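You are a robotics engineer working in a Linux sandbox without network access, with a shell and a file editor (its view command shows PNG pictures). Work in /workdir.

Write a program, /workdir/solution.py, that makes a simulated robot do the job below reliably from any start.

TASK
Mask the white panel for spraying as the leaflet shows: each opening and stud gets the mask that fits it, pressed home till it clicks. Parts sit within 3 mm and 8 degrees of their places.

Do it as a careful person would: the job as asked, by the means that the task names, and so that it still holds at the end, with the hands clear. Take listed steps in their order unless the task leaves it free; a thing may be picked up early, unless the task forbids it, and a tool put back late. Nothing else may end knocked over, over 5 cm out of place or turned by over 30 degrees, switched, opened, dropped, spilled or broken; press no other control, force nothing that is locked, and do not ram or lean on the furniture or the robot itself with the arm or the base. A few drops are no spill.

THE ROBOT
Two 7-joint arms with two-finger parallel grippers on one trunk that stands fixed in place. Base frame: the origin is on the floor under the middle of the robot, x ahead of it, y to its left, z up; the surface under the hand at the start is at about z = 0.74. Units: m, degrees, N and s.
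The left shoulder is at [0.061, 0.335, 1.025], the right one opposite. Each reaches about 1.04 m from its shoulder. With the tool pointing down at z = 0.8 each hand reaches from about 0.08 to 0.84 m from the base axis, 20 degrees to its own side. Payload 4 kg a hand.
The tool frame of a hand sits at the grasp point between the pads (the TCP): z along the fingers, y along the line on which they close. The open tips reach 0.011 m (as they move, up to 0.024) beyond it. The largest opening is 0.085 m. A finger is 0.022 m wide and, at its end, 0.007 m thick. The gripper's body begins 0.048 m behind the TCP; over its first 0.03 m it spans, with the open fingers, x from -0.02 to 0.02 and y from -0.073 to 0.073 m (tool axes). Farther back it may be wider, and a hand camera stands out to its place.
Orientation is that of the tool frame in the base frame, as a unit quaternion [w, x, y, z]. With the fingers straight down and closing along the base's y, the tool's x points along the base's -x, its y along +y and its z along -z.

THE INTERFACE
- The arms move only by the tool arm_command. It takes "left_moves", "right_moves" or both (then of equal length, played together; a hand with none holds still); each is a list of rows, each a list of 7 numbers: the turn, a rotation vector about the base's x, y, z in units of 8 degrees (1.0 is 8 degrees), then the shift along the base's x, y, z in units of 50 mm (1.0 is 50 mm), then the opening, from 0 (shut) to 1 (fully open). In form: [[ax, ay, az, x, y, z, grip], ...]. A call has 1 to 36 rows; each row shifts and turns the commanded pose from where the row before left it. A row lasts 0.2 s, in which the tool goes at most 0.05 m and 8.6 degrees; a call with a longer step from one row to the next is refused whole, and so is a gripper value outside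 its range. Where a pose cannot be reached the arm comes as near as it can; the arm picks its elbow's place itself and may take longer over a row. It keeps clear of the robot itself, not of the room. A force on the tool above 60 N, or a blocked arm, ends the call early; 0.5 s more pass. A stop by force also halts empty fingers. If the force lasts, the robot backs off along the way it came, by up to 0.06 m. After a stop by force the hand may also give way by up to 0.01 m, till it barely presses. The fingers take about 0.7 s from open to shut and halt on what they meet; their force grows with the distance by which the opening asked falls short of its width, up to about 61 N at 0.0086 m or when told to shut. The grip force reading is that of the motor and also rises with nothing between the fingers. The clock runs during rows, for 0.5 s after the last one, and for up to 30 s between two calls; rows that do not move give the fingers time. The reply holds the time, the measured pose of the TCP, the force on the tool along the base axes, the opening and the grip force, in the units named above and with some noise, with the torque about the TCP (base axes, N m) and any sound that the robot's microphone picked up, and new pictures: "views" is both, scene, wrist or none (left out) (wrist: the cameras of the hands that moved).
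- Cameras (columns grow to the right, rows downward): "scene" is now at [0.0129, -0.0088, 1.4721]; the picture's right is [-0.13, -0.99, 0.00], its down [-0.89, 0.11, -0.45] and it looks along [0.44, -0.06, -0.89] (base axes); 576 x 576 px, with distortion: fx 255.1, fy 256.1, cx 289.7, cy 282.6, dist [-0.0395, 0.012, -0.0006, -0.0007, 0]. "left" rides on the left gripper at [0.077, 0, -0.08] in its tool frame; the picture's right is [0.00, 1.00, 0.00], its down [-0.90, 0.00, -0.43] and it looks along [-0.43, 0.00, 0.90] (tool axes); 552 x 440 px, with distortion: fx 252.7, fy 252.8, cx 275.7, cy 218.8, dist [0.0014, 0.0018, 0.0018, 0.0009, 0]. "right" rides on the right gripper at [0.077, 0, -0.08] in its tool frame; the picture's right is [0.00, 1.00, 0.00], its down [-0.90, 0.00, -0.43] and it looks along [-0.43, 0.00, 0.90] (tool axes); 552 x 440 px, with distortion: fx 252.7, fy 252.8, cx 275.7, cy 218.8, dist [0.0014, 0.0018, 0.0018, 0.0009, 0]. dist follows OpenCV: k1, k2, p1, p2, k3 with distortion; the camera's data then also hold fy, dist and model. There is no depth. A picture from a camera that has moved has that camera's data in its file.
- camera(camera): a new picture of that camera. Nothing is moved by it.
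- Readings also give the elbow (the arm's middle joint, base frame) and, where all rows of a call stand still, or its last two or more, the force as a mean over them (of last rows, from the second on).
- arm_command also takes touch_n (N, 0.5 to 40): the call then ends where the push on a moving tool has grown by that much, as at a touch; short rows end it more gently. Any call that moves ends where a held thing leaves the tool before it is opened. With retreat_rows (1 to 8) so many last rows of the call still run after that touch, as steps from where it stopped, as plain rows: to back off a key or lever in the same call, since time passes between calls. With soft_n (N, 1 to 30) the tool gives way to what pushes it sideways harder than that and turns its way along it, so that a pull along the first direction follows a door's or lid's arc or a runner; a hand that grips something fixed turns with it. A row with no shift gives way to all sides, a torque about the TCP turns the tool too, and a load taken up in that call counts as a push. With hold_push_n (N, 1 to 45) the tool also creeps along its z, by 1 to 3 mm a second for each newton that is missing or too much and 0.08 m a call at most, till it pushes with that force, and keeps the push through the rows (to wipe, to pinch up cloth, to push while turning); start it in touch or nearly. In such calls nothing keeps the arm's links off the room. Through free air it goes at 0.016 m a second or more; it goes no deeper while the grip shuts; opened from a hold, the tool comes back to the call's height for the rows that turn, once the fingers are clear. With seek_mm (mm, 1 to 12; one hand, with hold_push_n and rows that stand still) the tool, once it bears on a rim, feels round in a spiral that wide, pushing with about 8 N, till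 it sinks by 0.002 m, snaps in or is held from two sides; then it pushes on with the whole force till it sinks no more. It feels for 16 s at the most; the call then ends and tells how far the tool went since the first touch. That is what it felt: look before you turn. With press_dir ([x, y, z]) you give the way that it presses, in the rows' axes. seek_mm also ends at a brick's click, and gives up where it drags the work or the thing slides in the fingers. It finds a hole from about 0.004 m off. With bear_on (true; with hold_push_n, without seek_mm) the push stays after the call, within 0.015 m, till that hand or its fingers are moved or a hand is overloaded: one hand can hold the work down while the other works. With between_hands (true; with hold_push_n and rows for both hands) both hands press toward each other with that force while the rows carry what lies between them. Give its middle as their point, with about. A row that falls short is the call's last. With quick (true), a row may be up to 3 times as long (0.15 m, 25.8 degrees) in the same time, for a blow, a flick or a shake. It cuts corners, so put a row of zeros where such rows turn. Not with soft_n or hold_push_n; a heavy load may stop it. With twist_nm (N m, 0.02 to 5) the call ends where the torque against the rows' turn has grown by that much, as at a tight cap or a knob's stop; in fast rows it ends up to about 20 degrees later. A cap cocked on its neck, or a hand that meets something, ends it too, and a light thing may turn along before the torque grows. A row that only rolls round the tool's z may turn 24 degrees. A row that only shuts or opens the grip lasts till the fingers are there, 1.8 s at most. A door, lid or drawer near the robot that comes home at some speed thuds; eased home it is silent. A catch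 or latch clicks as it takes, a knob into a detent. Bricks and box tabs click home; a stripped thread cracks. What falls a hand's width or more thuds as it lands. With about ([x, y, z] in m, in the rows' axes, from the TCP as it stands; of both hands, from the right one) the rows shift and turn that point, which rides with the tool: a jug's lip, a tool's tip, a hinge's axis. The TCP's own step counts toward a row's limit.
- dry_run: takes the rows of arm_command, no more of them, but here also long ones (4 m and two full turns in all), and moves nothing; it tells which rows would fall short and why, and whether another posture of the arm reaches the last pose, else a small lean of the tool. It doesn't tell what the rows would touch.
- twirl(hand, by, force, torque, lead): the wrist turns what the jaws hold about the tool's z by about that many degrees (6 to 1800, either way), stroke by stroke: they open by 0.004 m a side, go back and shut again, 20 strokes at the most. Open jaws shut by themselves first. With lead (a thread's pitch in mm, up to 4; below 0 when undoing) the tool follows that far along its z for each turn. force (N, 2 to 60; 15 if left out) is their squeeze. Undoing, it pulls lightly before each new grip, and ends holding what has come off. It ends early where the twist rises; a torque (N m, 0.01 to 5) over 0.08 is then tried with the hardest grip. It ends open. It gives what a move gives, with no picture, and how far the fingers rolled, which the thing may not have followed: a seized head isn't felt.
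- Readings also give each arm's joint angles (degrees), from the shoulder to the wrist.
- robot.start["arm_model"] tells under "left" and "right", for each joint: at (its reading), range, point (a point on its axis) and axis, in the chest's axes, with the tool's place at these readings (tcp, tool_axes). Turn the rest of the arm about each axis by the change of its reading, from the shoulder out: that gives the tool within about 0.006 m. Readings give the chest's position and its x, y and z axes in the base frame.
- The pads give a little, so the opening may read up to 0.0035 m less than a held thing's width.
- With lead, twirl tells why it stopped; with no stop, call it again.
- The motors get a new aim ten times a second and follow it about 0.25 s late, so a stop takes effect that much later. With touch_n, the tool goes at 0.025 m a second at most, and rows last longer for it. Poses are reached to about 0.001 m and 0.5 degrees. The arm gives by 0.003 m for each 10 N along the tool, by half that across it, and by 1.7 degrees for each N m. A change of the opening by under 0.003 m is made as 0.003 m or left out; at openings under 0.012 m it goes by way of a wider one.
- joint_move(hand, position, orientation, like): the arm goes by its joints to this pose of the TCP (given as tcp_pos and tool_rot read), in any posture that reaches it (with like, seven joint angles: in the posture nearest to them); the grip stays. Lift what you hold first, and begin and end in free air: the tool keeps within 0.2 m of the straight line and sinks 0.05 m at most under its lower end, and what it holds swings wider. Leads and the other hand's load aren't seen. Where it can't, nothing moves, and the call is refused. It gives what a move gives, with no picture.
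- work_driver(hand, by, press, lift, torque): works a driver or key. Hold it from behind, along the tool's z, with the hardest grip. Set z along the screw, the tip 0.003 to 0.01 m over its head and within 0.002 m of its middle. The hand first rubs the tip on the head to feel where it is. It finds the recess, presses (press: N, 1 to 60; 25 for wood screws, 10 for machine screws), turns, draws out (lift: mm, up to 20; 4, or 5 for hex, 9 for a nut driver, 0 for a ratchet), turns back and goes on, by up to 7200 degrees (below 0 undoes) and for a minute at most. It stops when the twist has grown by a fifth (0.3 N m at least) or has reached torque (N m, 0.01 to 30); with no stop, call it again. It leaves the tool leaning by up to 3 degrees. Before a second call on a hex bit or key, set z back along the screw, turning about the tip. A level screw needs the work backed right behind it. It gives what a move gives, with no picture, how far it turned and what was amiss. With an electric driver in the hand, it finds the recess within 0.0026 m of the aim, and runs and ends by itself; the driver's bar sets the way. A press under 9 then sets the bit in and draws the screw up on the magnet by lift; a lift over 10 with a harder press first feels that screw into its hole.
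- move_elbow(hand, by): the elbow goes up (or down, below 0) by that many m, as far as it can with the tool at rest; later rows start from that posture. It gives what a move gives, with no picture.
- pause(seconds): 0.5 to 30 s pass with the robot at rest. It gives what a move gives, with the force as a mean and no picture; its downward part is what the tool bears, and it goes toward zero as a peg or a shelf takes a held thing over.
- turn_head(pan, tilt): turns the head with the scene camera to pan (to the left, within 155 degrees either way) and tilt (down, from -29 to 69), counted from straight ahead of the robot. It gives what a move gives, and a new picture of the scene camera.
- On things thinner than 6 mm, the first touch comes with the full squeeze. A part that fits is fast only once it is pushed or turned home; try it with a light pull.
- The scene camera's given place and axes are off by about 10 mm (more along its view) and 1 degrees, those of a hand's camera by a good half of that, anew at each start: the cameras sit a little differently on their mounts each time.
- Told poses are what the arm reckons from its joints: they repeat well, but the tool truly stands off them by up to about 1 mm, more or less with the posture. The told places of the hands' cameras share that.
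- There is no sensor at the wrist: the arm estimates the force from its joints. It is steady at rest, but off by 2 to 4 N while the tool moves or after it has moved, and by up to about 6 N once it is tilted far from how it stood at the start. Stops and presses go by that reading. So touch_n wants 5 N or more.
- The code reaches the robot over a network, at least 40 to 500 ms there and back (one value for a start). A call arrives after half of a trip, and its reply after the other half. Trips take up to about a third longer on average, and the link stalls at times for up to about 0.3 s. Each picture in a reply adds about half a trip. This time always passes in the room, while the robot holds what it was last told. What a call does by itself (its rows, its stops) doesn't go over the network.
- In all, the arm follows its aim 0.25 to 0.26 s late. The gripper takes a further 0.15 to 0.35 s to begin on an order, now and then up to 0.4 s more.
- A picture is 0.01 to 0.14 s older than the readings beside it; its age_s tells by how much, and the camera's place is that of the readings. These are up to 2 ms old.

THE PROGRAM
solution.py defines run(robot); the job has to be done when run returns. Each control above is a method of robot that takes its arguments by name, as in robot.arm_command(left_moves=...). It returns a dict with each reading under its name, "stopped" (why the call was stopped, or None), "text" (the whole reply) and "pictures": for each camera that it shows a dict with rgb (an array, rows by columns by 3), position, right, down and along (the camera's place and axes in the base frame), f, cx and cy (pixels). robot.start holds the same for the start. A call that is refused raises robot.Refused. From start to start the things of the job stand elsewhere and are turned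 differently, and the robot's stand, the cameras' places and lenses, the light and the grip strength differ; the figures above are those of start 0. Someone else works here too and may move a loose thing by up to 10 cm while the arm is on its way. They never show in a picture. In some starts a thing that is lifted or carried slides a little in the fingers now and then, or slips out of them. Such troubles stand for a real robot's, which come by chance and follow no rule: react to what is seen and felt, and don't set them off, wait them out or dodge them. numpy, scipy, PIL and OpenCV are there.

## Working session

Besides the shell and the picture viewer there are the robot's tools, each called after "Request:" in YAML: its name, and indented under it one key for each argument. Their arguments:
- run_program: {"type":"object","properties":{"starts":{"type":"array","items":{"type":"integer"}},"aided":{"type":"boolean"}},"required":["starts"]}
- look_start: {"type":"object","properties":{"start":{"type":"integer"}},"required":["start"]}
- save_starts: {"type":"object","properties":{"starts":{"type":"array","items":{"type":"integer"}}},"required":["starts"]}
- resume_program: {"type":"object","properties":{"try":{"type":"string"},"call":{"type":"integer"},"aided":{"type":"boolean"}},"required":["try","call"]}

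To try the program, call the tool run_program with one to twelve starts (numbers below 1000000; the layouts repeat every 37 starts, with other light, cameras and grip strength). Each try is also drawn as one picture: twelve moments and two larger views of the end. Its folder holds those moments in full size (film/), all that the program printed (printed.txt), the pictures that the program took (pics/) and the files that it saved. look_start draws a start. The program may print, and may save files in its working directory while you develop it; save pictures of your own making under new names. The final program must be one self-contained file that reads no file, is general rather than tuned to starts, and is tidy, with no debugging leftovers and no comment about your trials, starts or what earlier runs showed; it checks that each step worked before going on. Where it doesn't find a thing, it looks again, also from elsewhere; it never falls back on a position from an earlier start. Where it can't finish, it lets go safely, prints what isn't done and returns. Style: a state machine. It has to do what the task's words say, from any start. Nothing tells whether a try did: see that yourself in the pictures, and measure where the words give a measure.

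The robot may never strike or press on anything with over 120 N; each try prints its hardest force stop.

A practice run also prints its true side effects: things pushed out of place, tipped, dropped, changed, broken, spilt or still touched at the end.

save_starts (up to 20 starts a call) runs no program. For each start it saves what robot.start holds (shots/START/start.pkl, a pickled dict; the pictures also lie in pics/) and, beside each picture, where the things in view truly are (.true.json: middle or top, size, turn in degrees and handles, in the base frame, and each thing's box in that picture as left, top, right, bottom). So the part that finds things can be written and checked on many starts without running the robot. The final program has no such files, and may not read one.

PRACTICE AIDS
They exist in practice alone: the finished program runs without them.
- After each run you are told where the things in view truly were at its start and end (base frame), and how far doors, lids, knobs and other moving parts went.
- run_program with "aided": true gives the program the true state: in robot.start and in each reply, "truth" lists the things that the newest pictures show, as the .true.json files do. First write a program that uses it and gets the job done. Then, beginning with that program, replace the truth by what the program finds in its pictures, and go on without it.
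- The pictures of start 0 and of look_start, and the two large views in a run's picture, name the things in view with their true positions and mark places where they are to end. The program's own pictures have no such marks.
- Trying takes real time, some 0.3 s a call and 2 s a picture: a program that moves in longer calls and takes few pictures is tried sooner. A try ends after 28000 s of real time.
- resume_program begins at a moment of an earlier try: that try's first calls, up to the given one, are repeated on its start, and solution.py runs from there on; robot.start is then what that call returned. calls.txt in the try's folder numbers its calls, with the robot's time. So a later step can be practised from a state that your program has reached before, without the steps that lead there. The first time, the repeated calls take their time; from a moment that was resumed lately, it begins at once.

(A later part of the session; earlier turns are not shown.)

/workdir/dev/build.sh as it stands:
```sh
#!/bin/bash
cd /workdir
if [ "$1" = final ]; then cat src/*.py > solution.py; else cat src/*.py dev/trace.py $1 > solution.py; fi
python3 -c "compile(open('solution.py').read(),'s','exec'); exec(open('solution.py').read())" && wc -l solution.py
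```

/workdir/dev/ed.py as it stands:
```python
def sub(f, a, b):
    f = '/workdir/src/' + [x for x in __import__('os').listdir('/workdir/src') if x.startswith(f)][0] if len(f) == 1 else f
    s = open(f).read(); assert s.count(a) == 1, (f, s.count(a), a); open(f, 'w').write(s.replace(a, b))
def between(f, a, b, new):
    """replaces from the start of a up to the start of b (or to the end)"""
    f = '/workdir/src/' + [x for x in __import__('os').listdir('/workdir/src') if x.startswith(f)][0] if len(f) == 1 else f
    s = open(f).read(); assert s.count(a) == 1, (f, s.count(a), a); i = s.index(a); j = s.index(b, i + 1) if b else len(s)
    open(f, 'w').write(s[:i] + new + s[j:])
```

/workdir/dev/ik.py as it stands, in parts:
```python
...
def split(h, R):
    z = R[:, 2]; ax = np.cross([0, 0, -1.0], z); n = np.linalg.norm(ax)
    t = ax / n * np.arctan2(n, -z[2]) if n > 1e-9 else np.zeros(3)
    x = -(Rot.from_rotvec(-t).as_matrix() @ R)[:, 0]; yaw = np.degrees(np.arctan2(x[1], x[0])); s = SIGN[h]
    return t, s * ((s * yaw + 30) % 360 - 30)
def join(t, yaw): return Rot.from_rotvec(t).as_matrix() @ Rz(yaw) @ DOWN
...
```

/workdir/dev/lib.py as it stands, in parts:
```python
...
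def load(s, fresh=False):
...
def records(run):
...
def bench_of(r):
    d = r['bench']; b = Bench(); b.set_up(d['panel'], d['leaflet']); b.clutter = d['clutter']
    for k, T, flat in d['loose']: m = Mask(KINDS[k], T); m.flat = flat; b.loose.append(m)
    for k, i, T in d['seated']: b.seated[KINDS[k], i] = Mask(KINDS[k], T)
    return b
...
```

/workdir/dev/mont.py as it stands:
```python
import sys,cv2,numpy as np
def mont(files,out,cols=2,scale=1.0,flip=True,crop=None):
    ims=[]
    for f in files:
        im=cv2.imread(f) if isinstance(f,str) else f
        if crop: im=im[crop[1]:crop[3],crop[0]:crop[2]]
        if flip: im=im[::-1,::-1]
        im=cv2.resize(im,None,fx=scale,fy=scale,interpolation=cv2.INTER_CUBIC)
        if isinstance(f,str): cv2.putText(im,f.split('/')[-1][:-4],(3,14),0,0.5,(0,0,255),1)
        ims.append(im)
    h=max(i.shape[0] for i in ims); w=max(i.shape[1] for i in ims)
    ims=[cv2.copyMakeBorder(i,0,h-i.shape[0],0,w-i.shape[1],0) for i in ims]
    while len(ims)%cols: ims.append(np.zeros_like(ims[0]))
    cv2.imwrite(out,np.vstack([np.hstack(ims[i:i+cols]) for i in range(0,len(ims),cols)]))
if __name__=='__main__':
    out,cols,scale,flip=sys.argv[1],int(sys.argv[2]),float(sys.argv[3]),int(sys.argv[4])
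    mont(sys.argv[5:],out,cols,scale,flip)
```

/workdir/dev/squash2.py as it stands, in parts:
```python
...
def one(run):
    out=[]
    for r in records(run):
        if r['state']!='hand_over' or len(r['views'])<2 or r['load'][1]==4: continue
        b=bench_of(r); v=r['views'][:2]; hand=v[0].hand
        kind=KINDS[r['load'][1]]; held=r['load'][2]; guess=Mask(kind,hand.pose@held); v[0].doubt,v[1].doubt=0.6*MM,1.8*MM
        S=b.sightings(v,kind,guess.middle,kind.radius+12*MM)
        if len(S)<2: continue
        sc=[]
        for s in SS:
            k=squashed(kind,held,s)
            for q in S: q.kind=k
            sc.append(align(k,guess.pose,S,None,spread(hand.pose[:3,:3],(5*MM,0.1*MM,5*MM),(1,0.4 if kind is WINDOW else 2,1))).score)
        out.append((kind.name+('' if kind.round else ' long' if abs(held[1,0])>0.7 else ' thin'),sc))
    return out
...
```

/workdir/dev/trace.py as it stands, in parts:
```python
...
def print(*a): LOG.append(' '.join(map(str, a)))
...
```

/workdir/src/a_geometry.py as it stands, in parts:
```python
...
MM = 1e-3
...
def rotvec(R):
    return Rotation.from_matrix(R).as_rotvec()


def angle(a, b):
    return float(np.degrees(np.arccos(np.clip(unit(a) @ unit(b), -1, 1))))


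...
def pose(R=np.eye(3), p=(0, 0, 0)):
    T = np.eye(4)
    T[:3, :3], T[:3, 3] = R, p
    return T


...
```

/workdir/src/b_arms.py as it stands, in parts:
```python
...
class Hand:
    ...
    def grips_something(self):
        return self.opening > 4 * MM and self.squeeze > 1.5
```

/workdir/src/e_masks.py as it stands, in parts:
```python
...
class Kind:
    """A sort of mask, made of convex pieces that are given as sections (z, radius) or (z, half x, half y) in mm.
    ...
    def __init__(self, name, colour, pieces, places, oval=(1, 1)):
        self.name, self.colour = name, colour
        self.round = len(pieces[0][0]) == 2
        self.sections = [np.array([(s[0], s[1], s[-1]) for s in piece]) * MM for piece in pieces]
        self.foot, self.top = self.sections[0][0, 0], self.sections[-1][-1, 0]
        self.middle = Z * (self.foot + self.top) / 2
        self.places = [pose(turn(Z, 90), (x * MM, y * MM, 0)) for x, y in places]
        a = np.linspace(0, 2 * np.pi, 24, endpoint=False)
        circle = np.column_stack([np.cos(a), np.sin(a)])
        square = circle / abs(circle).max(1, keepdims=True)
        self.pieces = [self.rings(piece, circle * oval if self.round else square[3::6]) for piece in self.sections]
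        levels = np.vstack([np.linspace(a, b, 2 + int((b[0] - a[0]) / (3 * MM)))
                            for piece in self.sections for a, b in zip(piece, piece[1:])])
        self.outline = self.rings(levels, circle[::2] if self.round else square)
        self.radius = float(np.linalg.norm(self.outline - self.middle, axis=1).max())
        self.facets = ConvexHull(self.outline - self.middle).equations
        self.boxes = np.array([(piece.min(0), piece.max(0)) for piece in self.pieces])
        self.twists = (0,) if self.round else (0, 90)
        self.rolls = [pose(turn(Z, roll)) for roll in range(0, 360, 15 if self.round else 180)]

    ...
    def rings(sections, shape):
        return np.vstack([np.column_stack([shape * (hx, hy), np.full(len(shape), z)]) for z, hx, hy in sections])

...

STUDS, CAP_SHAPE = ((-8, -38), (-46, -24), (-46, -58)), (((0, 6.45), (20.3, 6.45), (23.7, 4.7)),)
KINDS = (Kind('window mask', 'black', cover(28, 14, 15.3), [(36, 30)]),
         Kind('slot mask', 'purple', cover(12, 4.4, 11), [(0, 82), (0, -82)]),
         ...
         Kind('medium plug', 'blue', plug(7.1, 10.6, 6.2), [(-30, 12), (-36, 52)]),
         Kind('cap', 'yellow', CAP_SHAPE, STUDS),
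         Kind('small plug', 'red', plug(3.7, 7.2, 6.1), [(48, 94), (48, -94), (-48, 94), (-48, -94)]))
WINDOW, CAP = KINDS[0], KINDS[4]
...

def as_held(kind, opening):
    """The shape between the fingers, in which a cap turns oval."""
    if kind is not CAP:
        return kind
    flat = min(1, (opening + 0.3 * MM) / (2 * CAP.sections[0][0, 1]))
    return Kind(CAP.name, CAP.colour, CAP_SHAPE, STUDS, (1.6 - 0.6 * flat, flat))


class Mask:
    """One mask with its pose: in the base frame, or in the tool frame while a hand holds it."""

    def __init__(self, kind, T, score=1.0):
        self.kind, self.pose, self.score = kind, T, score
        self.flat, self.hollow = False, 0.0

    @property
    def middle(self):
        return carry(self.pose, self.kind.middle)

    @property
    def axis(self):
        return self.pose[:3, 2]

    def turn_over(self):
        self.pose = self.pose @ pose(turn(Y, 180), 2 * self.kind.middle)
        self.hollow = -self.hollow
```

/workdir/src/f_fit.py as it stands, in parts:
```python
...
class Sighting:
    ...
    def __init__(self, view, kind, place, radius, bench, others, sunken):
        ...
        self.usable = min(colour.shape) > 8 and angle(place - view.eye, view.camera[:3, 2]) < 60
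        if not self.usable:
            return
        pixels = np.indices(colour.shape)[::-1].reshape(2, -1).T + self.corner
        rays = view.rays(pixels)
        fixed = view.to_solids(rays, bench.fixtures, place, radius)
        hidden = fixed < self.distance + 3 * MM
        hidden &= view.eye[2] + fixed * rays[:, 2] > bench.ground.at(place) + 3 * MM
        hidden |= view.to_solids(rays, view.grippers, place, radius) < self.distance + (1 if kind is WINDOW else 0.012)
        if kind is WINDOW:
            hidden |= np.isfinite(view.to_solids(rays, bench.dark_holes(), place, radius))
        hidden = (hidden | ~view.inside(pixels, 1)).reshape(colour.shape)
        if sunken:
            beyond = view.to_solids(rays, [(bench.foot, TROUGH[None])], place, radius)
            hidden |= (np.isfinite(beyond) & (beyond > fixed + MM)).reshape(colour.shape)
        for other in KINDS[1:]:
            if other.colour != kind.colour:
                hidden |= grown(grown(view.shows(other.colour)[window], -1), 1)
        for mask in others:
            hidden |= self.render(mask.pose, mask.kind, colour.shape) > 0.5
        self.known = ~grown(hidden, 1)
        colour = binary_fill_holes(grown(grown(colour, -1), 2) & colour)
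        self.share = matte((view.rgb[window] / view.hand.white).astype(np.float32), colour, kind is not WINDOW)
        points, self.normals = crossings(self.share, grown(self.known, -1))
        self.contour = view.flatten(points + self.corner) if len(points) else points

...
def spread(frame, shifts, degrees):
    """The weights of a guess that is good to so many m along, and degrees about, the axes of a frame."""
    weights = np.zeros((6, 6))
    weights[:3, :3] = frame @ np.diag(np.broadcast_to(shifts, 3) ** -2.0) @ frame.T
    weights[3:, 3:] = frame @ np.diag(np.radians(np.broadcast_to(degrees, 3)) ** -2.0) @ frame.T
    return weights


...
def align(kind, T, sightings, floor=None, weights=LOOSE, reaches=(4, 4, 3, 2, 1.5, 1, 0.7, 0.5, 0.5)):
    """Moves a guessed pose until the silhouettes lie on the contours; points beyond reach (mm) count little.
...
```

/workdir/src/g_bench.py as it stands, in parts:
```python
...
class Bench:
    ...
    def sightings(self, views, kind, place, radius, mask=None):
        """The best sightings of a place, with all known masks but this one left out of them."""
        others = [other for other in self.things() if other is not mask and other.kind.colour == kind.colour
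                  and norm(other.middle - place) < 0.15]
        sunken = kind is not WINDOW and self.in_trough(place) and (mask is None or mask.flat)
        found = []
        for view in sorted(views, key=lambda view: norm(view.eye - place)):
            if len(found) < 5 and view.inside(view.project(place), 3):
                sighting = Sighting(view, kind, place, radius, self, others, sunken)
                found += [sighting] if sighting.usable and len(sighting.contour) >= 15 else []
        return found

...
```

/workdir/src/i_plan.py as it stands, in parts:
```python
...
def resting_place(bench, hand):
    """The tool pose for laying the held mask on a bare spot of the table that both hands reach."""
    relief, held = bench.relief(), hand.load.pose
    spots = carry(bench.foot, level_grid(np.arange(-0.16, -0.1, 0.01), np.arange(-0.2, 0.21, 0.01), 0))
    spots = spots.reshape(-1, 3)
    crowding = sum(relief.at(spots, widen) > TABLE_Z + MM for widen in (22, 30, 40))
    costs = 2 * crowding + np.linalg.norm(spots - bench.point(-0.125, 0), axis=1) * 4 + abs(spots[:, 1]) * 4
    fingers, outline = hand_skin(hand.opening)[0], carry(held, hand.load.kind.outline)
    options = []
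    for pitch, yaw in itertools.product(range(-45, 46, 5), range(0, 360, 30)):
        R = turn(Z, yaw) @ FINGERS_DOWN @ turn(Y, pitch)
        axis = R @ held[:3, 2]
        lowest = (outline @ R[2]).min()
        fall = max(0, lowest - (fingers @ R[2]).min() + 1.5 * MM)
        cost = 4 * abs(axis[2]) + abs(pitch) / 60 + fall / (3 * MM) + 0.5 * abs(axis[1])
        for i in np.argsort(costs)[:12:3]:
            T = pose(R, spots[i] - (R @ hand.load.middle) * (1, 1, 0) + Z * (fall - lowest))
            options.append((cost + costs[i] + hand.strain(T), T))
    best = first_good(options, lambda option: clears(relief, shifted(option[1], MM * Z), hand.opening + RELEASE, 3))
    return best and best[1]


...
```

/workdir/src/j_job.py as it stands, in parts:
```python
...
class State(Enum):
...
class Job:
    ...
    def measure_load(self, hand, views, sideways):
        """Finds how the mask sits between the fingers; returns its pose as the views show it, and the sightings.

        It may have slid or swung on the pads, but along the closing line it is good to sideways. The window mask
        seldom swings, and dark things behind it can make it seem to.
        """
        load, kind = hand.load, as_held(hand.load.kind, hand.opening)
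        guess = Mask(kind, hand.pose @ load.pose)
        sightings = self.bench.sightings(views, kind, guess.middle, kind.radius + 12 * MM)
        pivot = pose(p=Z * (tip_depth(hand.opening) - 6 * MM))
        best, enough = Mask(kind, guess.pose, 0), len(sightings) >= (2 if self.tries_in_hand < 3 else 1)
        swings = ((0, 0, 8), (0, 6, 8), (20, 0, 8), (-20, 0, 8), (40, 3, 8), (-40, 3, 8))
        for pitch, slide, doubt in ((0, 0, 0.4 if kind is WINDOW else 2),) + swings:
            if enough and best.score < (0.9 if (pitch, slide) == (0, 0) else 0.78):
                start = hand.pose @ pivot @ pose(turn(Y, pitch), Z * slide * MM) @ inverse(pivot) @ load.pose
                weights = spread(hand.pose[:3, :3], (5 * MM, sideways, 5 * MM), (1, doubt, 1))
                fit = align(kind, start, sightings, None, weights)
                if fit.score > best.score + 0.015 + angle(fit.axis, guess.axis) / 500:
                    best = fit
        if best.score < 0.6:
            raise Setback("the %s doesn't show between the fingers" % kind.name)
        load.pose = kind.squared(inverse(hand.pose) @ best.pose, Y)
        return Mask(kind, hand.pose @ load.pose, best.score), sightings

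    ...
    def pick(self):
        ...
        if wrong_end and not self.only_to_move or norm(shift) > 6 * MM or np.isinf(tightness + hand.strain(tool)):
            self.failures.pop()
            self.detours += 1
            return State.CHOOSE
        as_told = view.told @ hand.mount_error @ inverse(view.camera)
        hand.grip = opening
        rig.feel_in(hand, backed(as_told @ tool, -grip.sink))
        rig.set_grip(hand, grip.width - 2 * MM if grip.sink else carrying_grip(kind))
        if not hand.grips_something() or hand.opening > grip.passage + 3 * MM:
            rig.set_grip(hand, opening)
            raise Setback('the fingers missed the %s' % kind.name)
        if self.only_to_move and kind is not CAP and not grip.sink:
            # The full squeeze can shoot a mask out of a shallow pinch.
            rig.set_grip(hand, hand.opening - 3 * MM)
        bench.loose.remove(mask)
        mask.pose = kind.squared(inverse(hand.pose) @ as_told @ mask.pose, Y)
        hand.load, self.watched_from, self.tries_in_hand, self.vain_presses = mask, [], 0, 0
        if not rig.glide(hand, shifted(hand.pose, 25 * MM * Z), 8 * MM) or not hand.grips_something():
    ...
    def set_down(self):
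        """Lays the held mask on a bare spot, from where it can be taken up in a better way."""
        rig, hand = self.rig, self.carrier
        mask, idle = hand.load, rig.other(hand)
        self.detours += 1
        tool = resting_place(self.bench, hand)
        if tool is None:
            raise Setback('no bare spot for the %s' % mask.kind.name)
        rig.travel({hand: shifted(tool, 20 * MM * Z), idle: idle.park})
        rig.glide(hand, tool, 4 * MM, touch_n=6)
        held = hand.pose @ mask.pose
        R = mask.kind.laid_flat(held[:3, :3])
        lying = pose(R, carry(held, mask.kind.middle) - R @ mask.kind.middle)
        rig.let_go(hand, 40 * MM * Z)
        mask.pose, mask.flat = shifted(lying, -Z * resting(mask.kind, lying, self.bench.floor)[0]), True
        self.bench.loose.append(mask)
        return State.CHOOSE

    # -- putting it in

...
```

```bash
cd /workdir/dev; cp -r ../src /tmp/src_v3; python - <<'EOF'
from ed import *
sub('e', """        self.name, self.colour = name, colour
        self.round = len(pieces[0][0]) == 2
""", """        self.name, self.colour, self.shape = name, colour, pieces
        self.round, self.dark = len(pieces[0][0]) == 2, colour == 'black'
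""")
sub('e', """        self.middle = Z * (self.foot + self.top) / 2
""", """        self.middle = Z * (self.foot + self.top) / 2
        self.stands_firmly = self.sections[0][0, 1:].min() > 9 * MM
""")
sub('e', "self.rings(piece, circle * oval if self.round else square[3::6]) for", "self.rings(piece, (circle if self.round else square[3::6]) * oval) for")
between('e', "STUDS, CAP_SHAPE =", "KINDS = (", "STUDS = ((-8, -38), (-46, -24), (-46, -58))\n")
sub('e', "Kind('cap', 'yellow', CAP_SHAPE, STUDS)", "Kind('cap', 'yellow', (((0, 6.45), (20.3, 6.45), (23.7, 4.7)),), STUDS)")
between('e', "def as_held(", "class Mask", '''def as_held(load, opening):
    """The shape between the fingers: a mask is squashed along the closing line, and a cap turns oval."""
    kind, flat, bulge = load.kind, opening / (opening + 1.1 * MM) if load.kind.round else 0.945, 1
    if kind is CAP:
        flat = min(1, (opening + 0.3 * MM) / (2 * CAP.sections[0][0, 1]))
        bulge = 1.6 - 0.6 * flat
    return Kind(kind.name, kind.colour, kind.shape, (), (flat, bulge) if abs(load.pose[1, 0]) > 0.7 else (bulge, flat))


''')
sub('f', "(1 if kind is WINDOW else 0.012)", "(1 if kind.dark else 0.012)")
sub('f', "        if kind is WINDOW:\n", "        if kind.dark:\n")
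sub('f', "colour, kind is not WINDOW)", "colour, not kind.dark)")
sub('g', "sunken = kind is not WINDOW and", "sunken = not kind.dark and")
sub('j', "as_held(hand.load.kind, hand.opening)", "as_held(hand.load, hand.opening)")
sub('j', "0.4 if kind is WINDOW else 2", "0.4 if kind.dark else 2")
sub('j', """        if not hand.grips_something() or hand.opening > grip.passage + 3 * MM:
""", """        least = 0 if self.only_to_move else grip.width - 10 * MM
        if not hand.grips_something() or not least <= hand.opening < grip.passage + 3 * MM:
""")
sub('j', """        \"\"\"Lays the held mask on a bare spot, from where it can be taken up in a better way.\"\"\"
""", """        \"\"\"Puts the held mask on a bare spot, from where it can be taken up in a better way.

        An oblong mask can topple in many ways, so the bench is looked over again.
        \"\"\"
""")
sub('j', """        self.bench.loose.append(mask)
        return State.CHOOSE

    # -- putting""", """        self.bench.loose.append(mask)
        return State.CHOOSE if mask.kind.round else State.SURVEY

    # -- putting""")
sub('i', """        cost = 4 * abs(axis[2]) + abs(pitch) / 60 + fall / (3 * MM) + 0.5 * abs(axis[1])
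""", """        unsteady = angle(axis, Z) / 20 if hand.load.kind.stands_firmly else 4 * abs(axis[2])
        cost = unsteady + abs(pitch) / 60 + fall / (3 * MM) + 0.5 * abs(axis[1])
""")
sub('i', "The tool pose for laying the held mask on", "The tool pose for putting the held mask on")
EOF
cat > winfit3.py <<'EOF'
from lib import *
for d in sorted(glob.glob('/workdir/runs/05[0-4]_*/records.pkl')):
    run=d.split('/')[-2]
    for r in records(run):
        if r['state']!='seat' or r['load'][1]!=0 or len(r['views'])<2: continue
        b=bench_of(r); v=r['views'][:2]; hand=v[0].hand
        out=[]
        for kind in (WINDOW, as_held(Mask(WINDOW,r['load'][2]),0.012)):
            guess=Mask(kind,hand.pose@r['load'][2])
            S=b.sightings(v,kind,guess.middle,kind.radius+12*MM)
            for doubt in (0.4,2)[:1+(kind is not WINDOW)]:
                f=align(kind,guess.pose,S,None,spread(hand.pose[:3,:3],(5*MM,MM,5*MM),(1,doubt,1)))
                w=np.degrees(rotvec(f.pose[:3,:3]@guess.pose[:3,:3].T))@hand.pose[:3,:3]
                out.append('%.3f %s %s'%(f.score,((f.middle-guess.middle)/MM).round(1),w.round(1)))
        print(run[2:],r['call'],'long' if abs(r['load'][2][1,0])>0.7 else 'thin',' | '.join(out))
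EOF
python winfit3.py
```

```text
1_start372 27 thin 0.890 [ 1.2  0.3 -1.1] [-1.1 -0.2 -0.1] | 0.914 [ 0.4  0.2 -0.7] [-0.4 -0.   0.2] | 0.915 [ 0.4  0.3 -0.7] [-0.4 -0.2  0.1]
1_start374 55 long 0.931 [-2.  -0.3 -0.4] [1.7 0.  0.5] | 0.957 [-2.5 -0.1 -0.1] [0.1 0.1 0.3] | 0.957 [-2.2 -0.  -0.3] [0.2 2.2 0.1]
1_start375 27 thin 0.872 [ 1.4 -0.7  0.4] [-0.2  0.  -0.6] | 0.902 [ 0.8 -0.7  0.9] [-0.1  0.1 -0.6] | 0.902 [ 0.8 -0.7  0.8] [-0.   0.2 -0.6]
1_start376 27 thin 0.861 [ 0.9 -0.7 -0.4] [-0.3  0.  -0.5] | 0.891 [ 0.2 -0.8  0.1] [ 0.   0.  -0.3] | 0.891 [ 0.2 -0.8  0.1] [ 0.   0.1 -0.3]
1_start377 33 thin 0.810 [ 0.1  0.6 -3.7] [ 0.7 -0.2  0.4] | 0.838 [-0.  -0.2 -0.7] [ 0.2 -0.1 -0.1] | 0.840 [-0.  -0.2 -0.7] [ 0.1 -0.2 -0.1]
1_start377 119 thin 0.873 [ 0.5  0.4 -5.1] [-0.3  0.   0.4] | 0.899 [ 0.2  0.2 -4.6] [-0.2  0.1  0.1] | 0.898 [ 0.2  0.2 -4.6] [-0.1  0.2  0.2]
1_start379 27 thin 0.851 [ 1.2 -0.5 -1. ] [ 0.7 -0.1 -0.2] | 0.880 [ 0.8 -0.9  0.3] [-0.4  0.  -0.3] | 0.880 [ 0.8 -0.9  0.3] [-0.4 -0.  -0.3]
2_start372 27 thin 0.870 [ 0.2  0.1 -0.2] [-1.4 -0.3 -0.1] | 0.893 [-0.5 -0.1  0.3] [-0.6 -0.1  0.1] | 0.893 [-0.6 -0.1  0.3] [-0.7 -0.3  0. ]
2_start372 40 thin 0.837 [ 1.   1.8 -0.1] [-0.8 -0.3 -1. ] | 0.828 [1.  2.4 1. ] [ 0.1  0.  -0.2] | 0.862 [0.8 2.1 0.7] [-0.6 -2.1 -0.5]
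2_start374 28 long 0.940 [-1.9  0.9 -1. ] [ 0.8 -0.  -0.1] | 0.964 [-2.8  0.4 -0.1] [ 0.3  0.1 -0.2] | 0.965 [-2.8  0.4 -0.1] [ 0.3  0.4 -0.2]
2_start375 27 thin 0.866 [ 1.2 -0.5  0.3] [-0.2 -0.1 -0.1] | 0.893 [ 0.3 -0.7  0.9] [-0.2  0.1 -0.5] | 0.893 [ 0.3 -0.7  0.9] [-0.2  0.1 -0.5]
2_start375 41 thin 0.915 [-1.   0.2 -4.4] [ 0.1 -0.2 -0.5] | 0.898 [-0.9 -2.3 -0.8] [-0.6 -0.1 -0.6] | 0.932 [-1.1 -1.8 -1.1] [-1.  -2.5 -0.3]
2_start376 56 long 0.921 [-0.2  1.4 -1.6] [-1.1 -0.  -0.7] | 0.947 [-0.2 -0.1 -1.1] [ 0.1 -0.   0.2] | 0.949 [-0.1 -0.1 -1.1] [ 0.1 -0.4  0.2]
2_start377 34 thin 0.839 [ 1.4 -0.2 -1.3] [-0.7 -0.1 -0.1] | 0.894 [ 0.6 -0.4 -0.7] [-0.2  0.1 -0. ] | 0.892 [ 0.6 -0.4 -0.7] [-0.2  0.1 -0. ]
2_start379 25 thin 0.852 [ 1.  -0.8 -0.9] [ 0.4 -0.1 -0.1] | 0.875 [ 0.6 -1.1  0.2] [-0.5 -0.  -0.1] | 0.875 [ 0.6 -1.1  0.2] [-0.5 -0.1 -0.1]
3_start372 27 thin 0.875 [ 0.5  0.4 -1.4] [-1.5 -0.2 -0.2] | 0.898 [-0.2  0.3 -0.8] [-0.7  0.   0.1] | 0.898 [-0.2  0.3 -0.8] [-0.8 -0.1  0.1]
3_start375 55 thin 0.851 [ 1.9 -0.1  0.3] [-0.2 -0.   0.1] | 0.875 [ 1.2 -0.4  1. ] [-0.4  0.   0. ] | 0.877 [ 1.2 -0.4  1. ] [-0.4  0.1  0.1]
3_start377 34 thin 0.834 [ 0.8 -0.4 -1.1] [-0.8 -0.1  0.1] | 0.888 [-0.1 -0.6 -0.7] [-0.2 -0.   0.2] | 0.889 [-0.1 -0.6 -0.7] [-0.2 -0.1  0.2]
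3_start379 27 thin 0.846 [ 1.6 -1.6 -4.2] [ 0.7 -0.3 -0. ] | 0.877 [ 1.4 -1.8 -3.2] [ 0.2 -0.3 -0.3] | 0.886 [ 1.4 -1.8 -3.2] [-0.3 -1.9 -0.4]
4_start380 27 thin 0.856 [0.6 0.  0.2] [-0.3 -0.   0.1] | 0.883 [-0.3  0.1  0.2] [ 0.1 -0.1  0.3] | 0.884 [-0.3  0.1  0.2] [ 0.1 -0.2  0.3]
4_start381 26 thin 0.836 [ 0.7 -1.8 -1.1] [-0.5  0.1 -0.5] | 0.878 [-0.1 -2.  -0.9] [-0.1  0.1 -0.4] | 0.878 [-0.1 -2.  -0.9] [-0.2  0.7 -0.3]
4_start382 45 thin 0.860 [ 0.6 -1.8 -0.5] [-0.6 -0.   0.2] | 0.888 [-0.3 -2.  -0.1] [-0.3  0.1  0.1] | 0.887 [-0.3 -2.  -0. ] [-0.3  0.2  0.2]
4_start383 26 thin 0.866 [ 0.6 -0.8 -0.6] [-0.5 -0.1 -0.3] | 0.894 [-0.2 -1.  -0. ] [-0.3  0.1 -0.2] | 0.895 [-0.2 -1.  -0.1] [-0.3  0.3 -0.2]
4_start384 28 long 0.943 [ 0.8  1.2 -1.4] [-0.2 -0.2 -0. ] | 0.964 [-1.2  0.3  0.7] [-0.1 -0.1 -0. ] | 0.965 [-1.3  0.3  0.6] [-0.3 -1.2 -0.1]
4_start386 27 long 0.910 [-3.5 -1.7  2.7] [0.5 0.  0. ] | 0.939 [-1.5  0.3  0.5] [-0.2  0.1  0. ] | 0.940 [-1.5  0.3  0.5] [-0.2  0.6 -0. ]
4_start386 43 long 0.905 [-1.1  0.2  1.6] [ 0.1  0.  -0.1] | 0.905 [-1.1  1.7  1.5] [-0.1 -0.  -0.1] | 0.904 [-1.1  1.7  1.5] [-0.1 -0.3 -0. ]
4_start386 98 long 0.930 [-1.9 -1.1  1.3] [ 0.9 -0.1 -0. ] | 0.948 [-1.8 -0.   1. ] [-0.4  0.1 -0.2] | 0.949 [-1.7  0.   0.9] [-0.4  0.5 -0.2]
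4_start387 28 thin 0.916 [ 1.3 -0.6 -0.8] [-0.9 -0.1  0.4] | 0.952 [ 0.5 -1.1  0.1] [-0.7  0.   0.4] | 0.953 [ 0.5 -1.1  0. ] [-0.7  0.2  0.4]
```

```bash
cd /workdir/dev; python - <<'EOF'
from ed import *
sub('j', """ is good to sideways. The window mask
        seldom swings, and dark things behind it can make it seem to.
""", """ is good to sideways.
""")
sub('j', "((0, 0, 0.4 if kind.dark else 2),) + swings", "((0, 0, 2),) + swings")
EOF
cd ..; grep -n -A22 "def measure_load" src/j_job.py; awk 'length>120' src/*.py; dev/build.sh; python -c "import solution"
```

```text
127:    def measure_load(self, hand, views, sideways):
128-        """Finds how the mask sits between the fingers; returns its pose as the views show it, and the sightings.
129-
130-        It may have slid or swung on the pads, but along the closing line it is good to sideways.
131-        """
132-        load, kind = hand.load, as_held(hand.load, hand.opening)
133-        guess = Mask(kind, hand.pose @ load.pose)
134-        sightings = self.bench.sightings(views, kind, guess.middle, kind.radius + 12 * MM)
135-        pivot = pose(p=Z * (tip_depth(hand.opening) - 6 * MM))
136-        best, enough = Mask(kind, guess.pose, 0), len(sightings) >= (2 if self.tries_in_hand < 3 else 1)
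137-        swings = ((0, 0, 8), (0, 6, 8), (20, 0, 8), (-20, 0, 8), (40, 3, 8), (-40, 3, 8))
138-        for pitch, slide, doubt in ((0, 0, 2),) + swings:
139-            if enough and best.score < (0.9 if (pitch, slide) == (0, 0) else 0.78):
140-                start = hand.pose @ pivot @ pose(turn(Y, pitch), Z * slide * MM) @ inverse(pivot) @ load.pose
141-                weights = spread(hand.pose[:3, :3], (5 * MM, sideways, 5 * MM), (1, doubt, 1))
142-                fit = align(kind, start, sightings, None, weights)
143-                if fit.score > best.score + 0.015 + angle(fit.axis, guess.axis) / 500:
144-                    best = fit
145-        if best.score < 0.6:
146-            raise Setback("the %s doesn't show between the fingers" % kind.name)
147-        load.pose = kind.squared(inverse(hand.pose) @ best.pose, Y)
148-        return Mask(kind, hand.pose @ load.pose, best.score), sightings
149-
2318 solution.py
```

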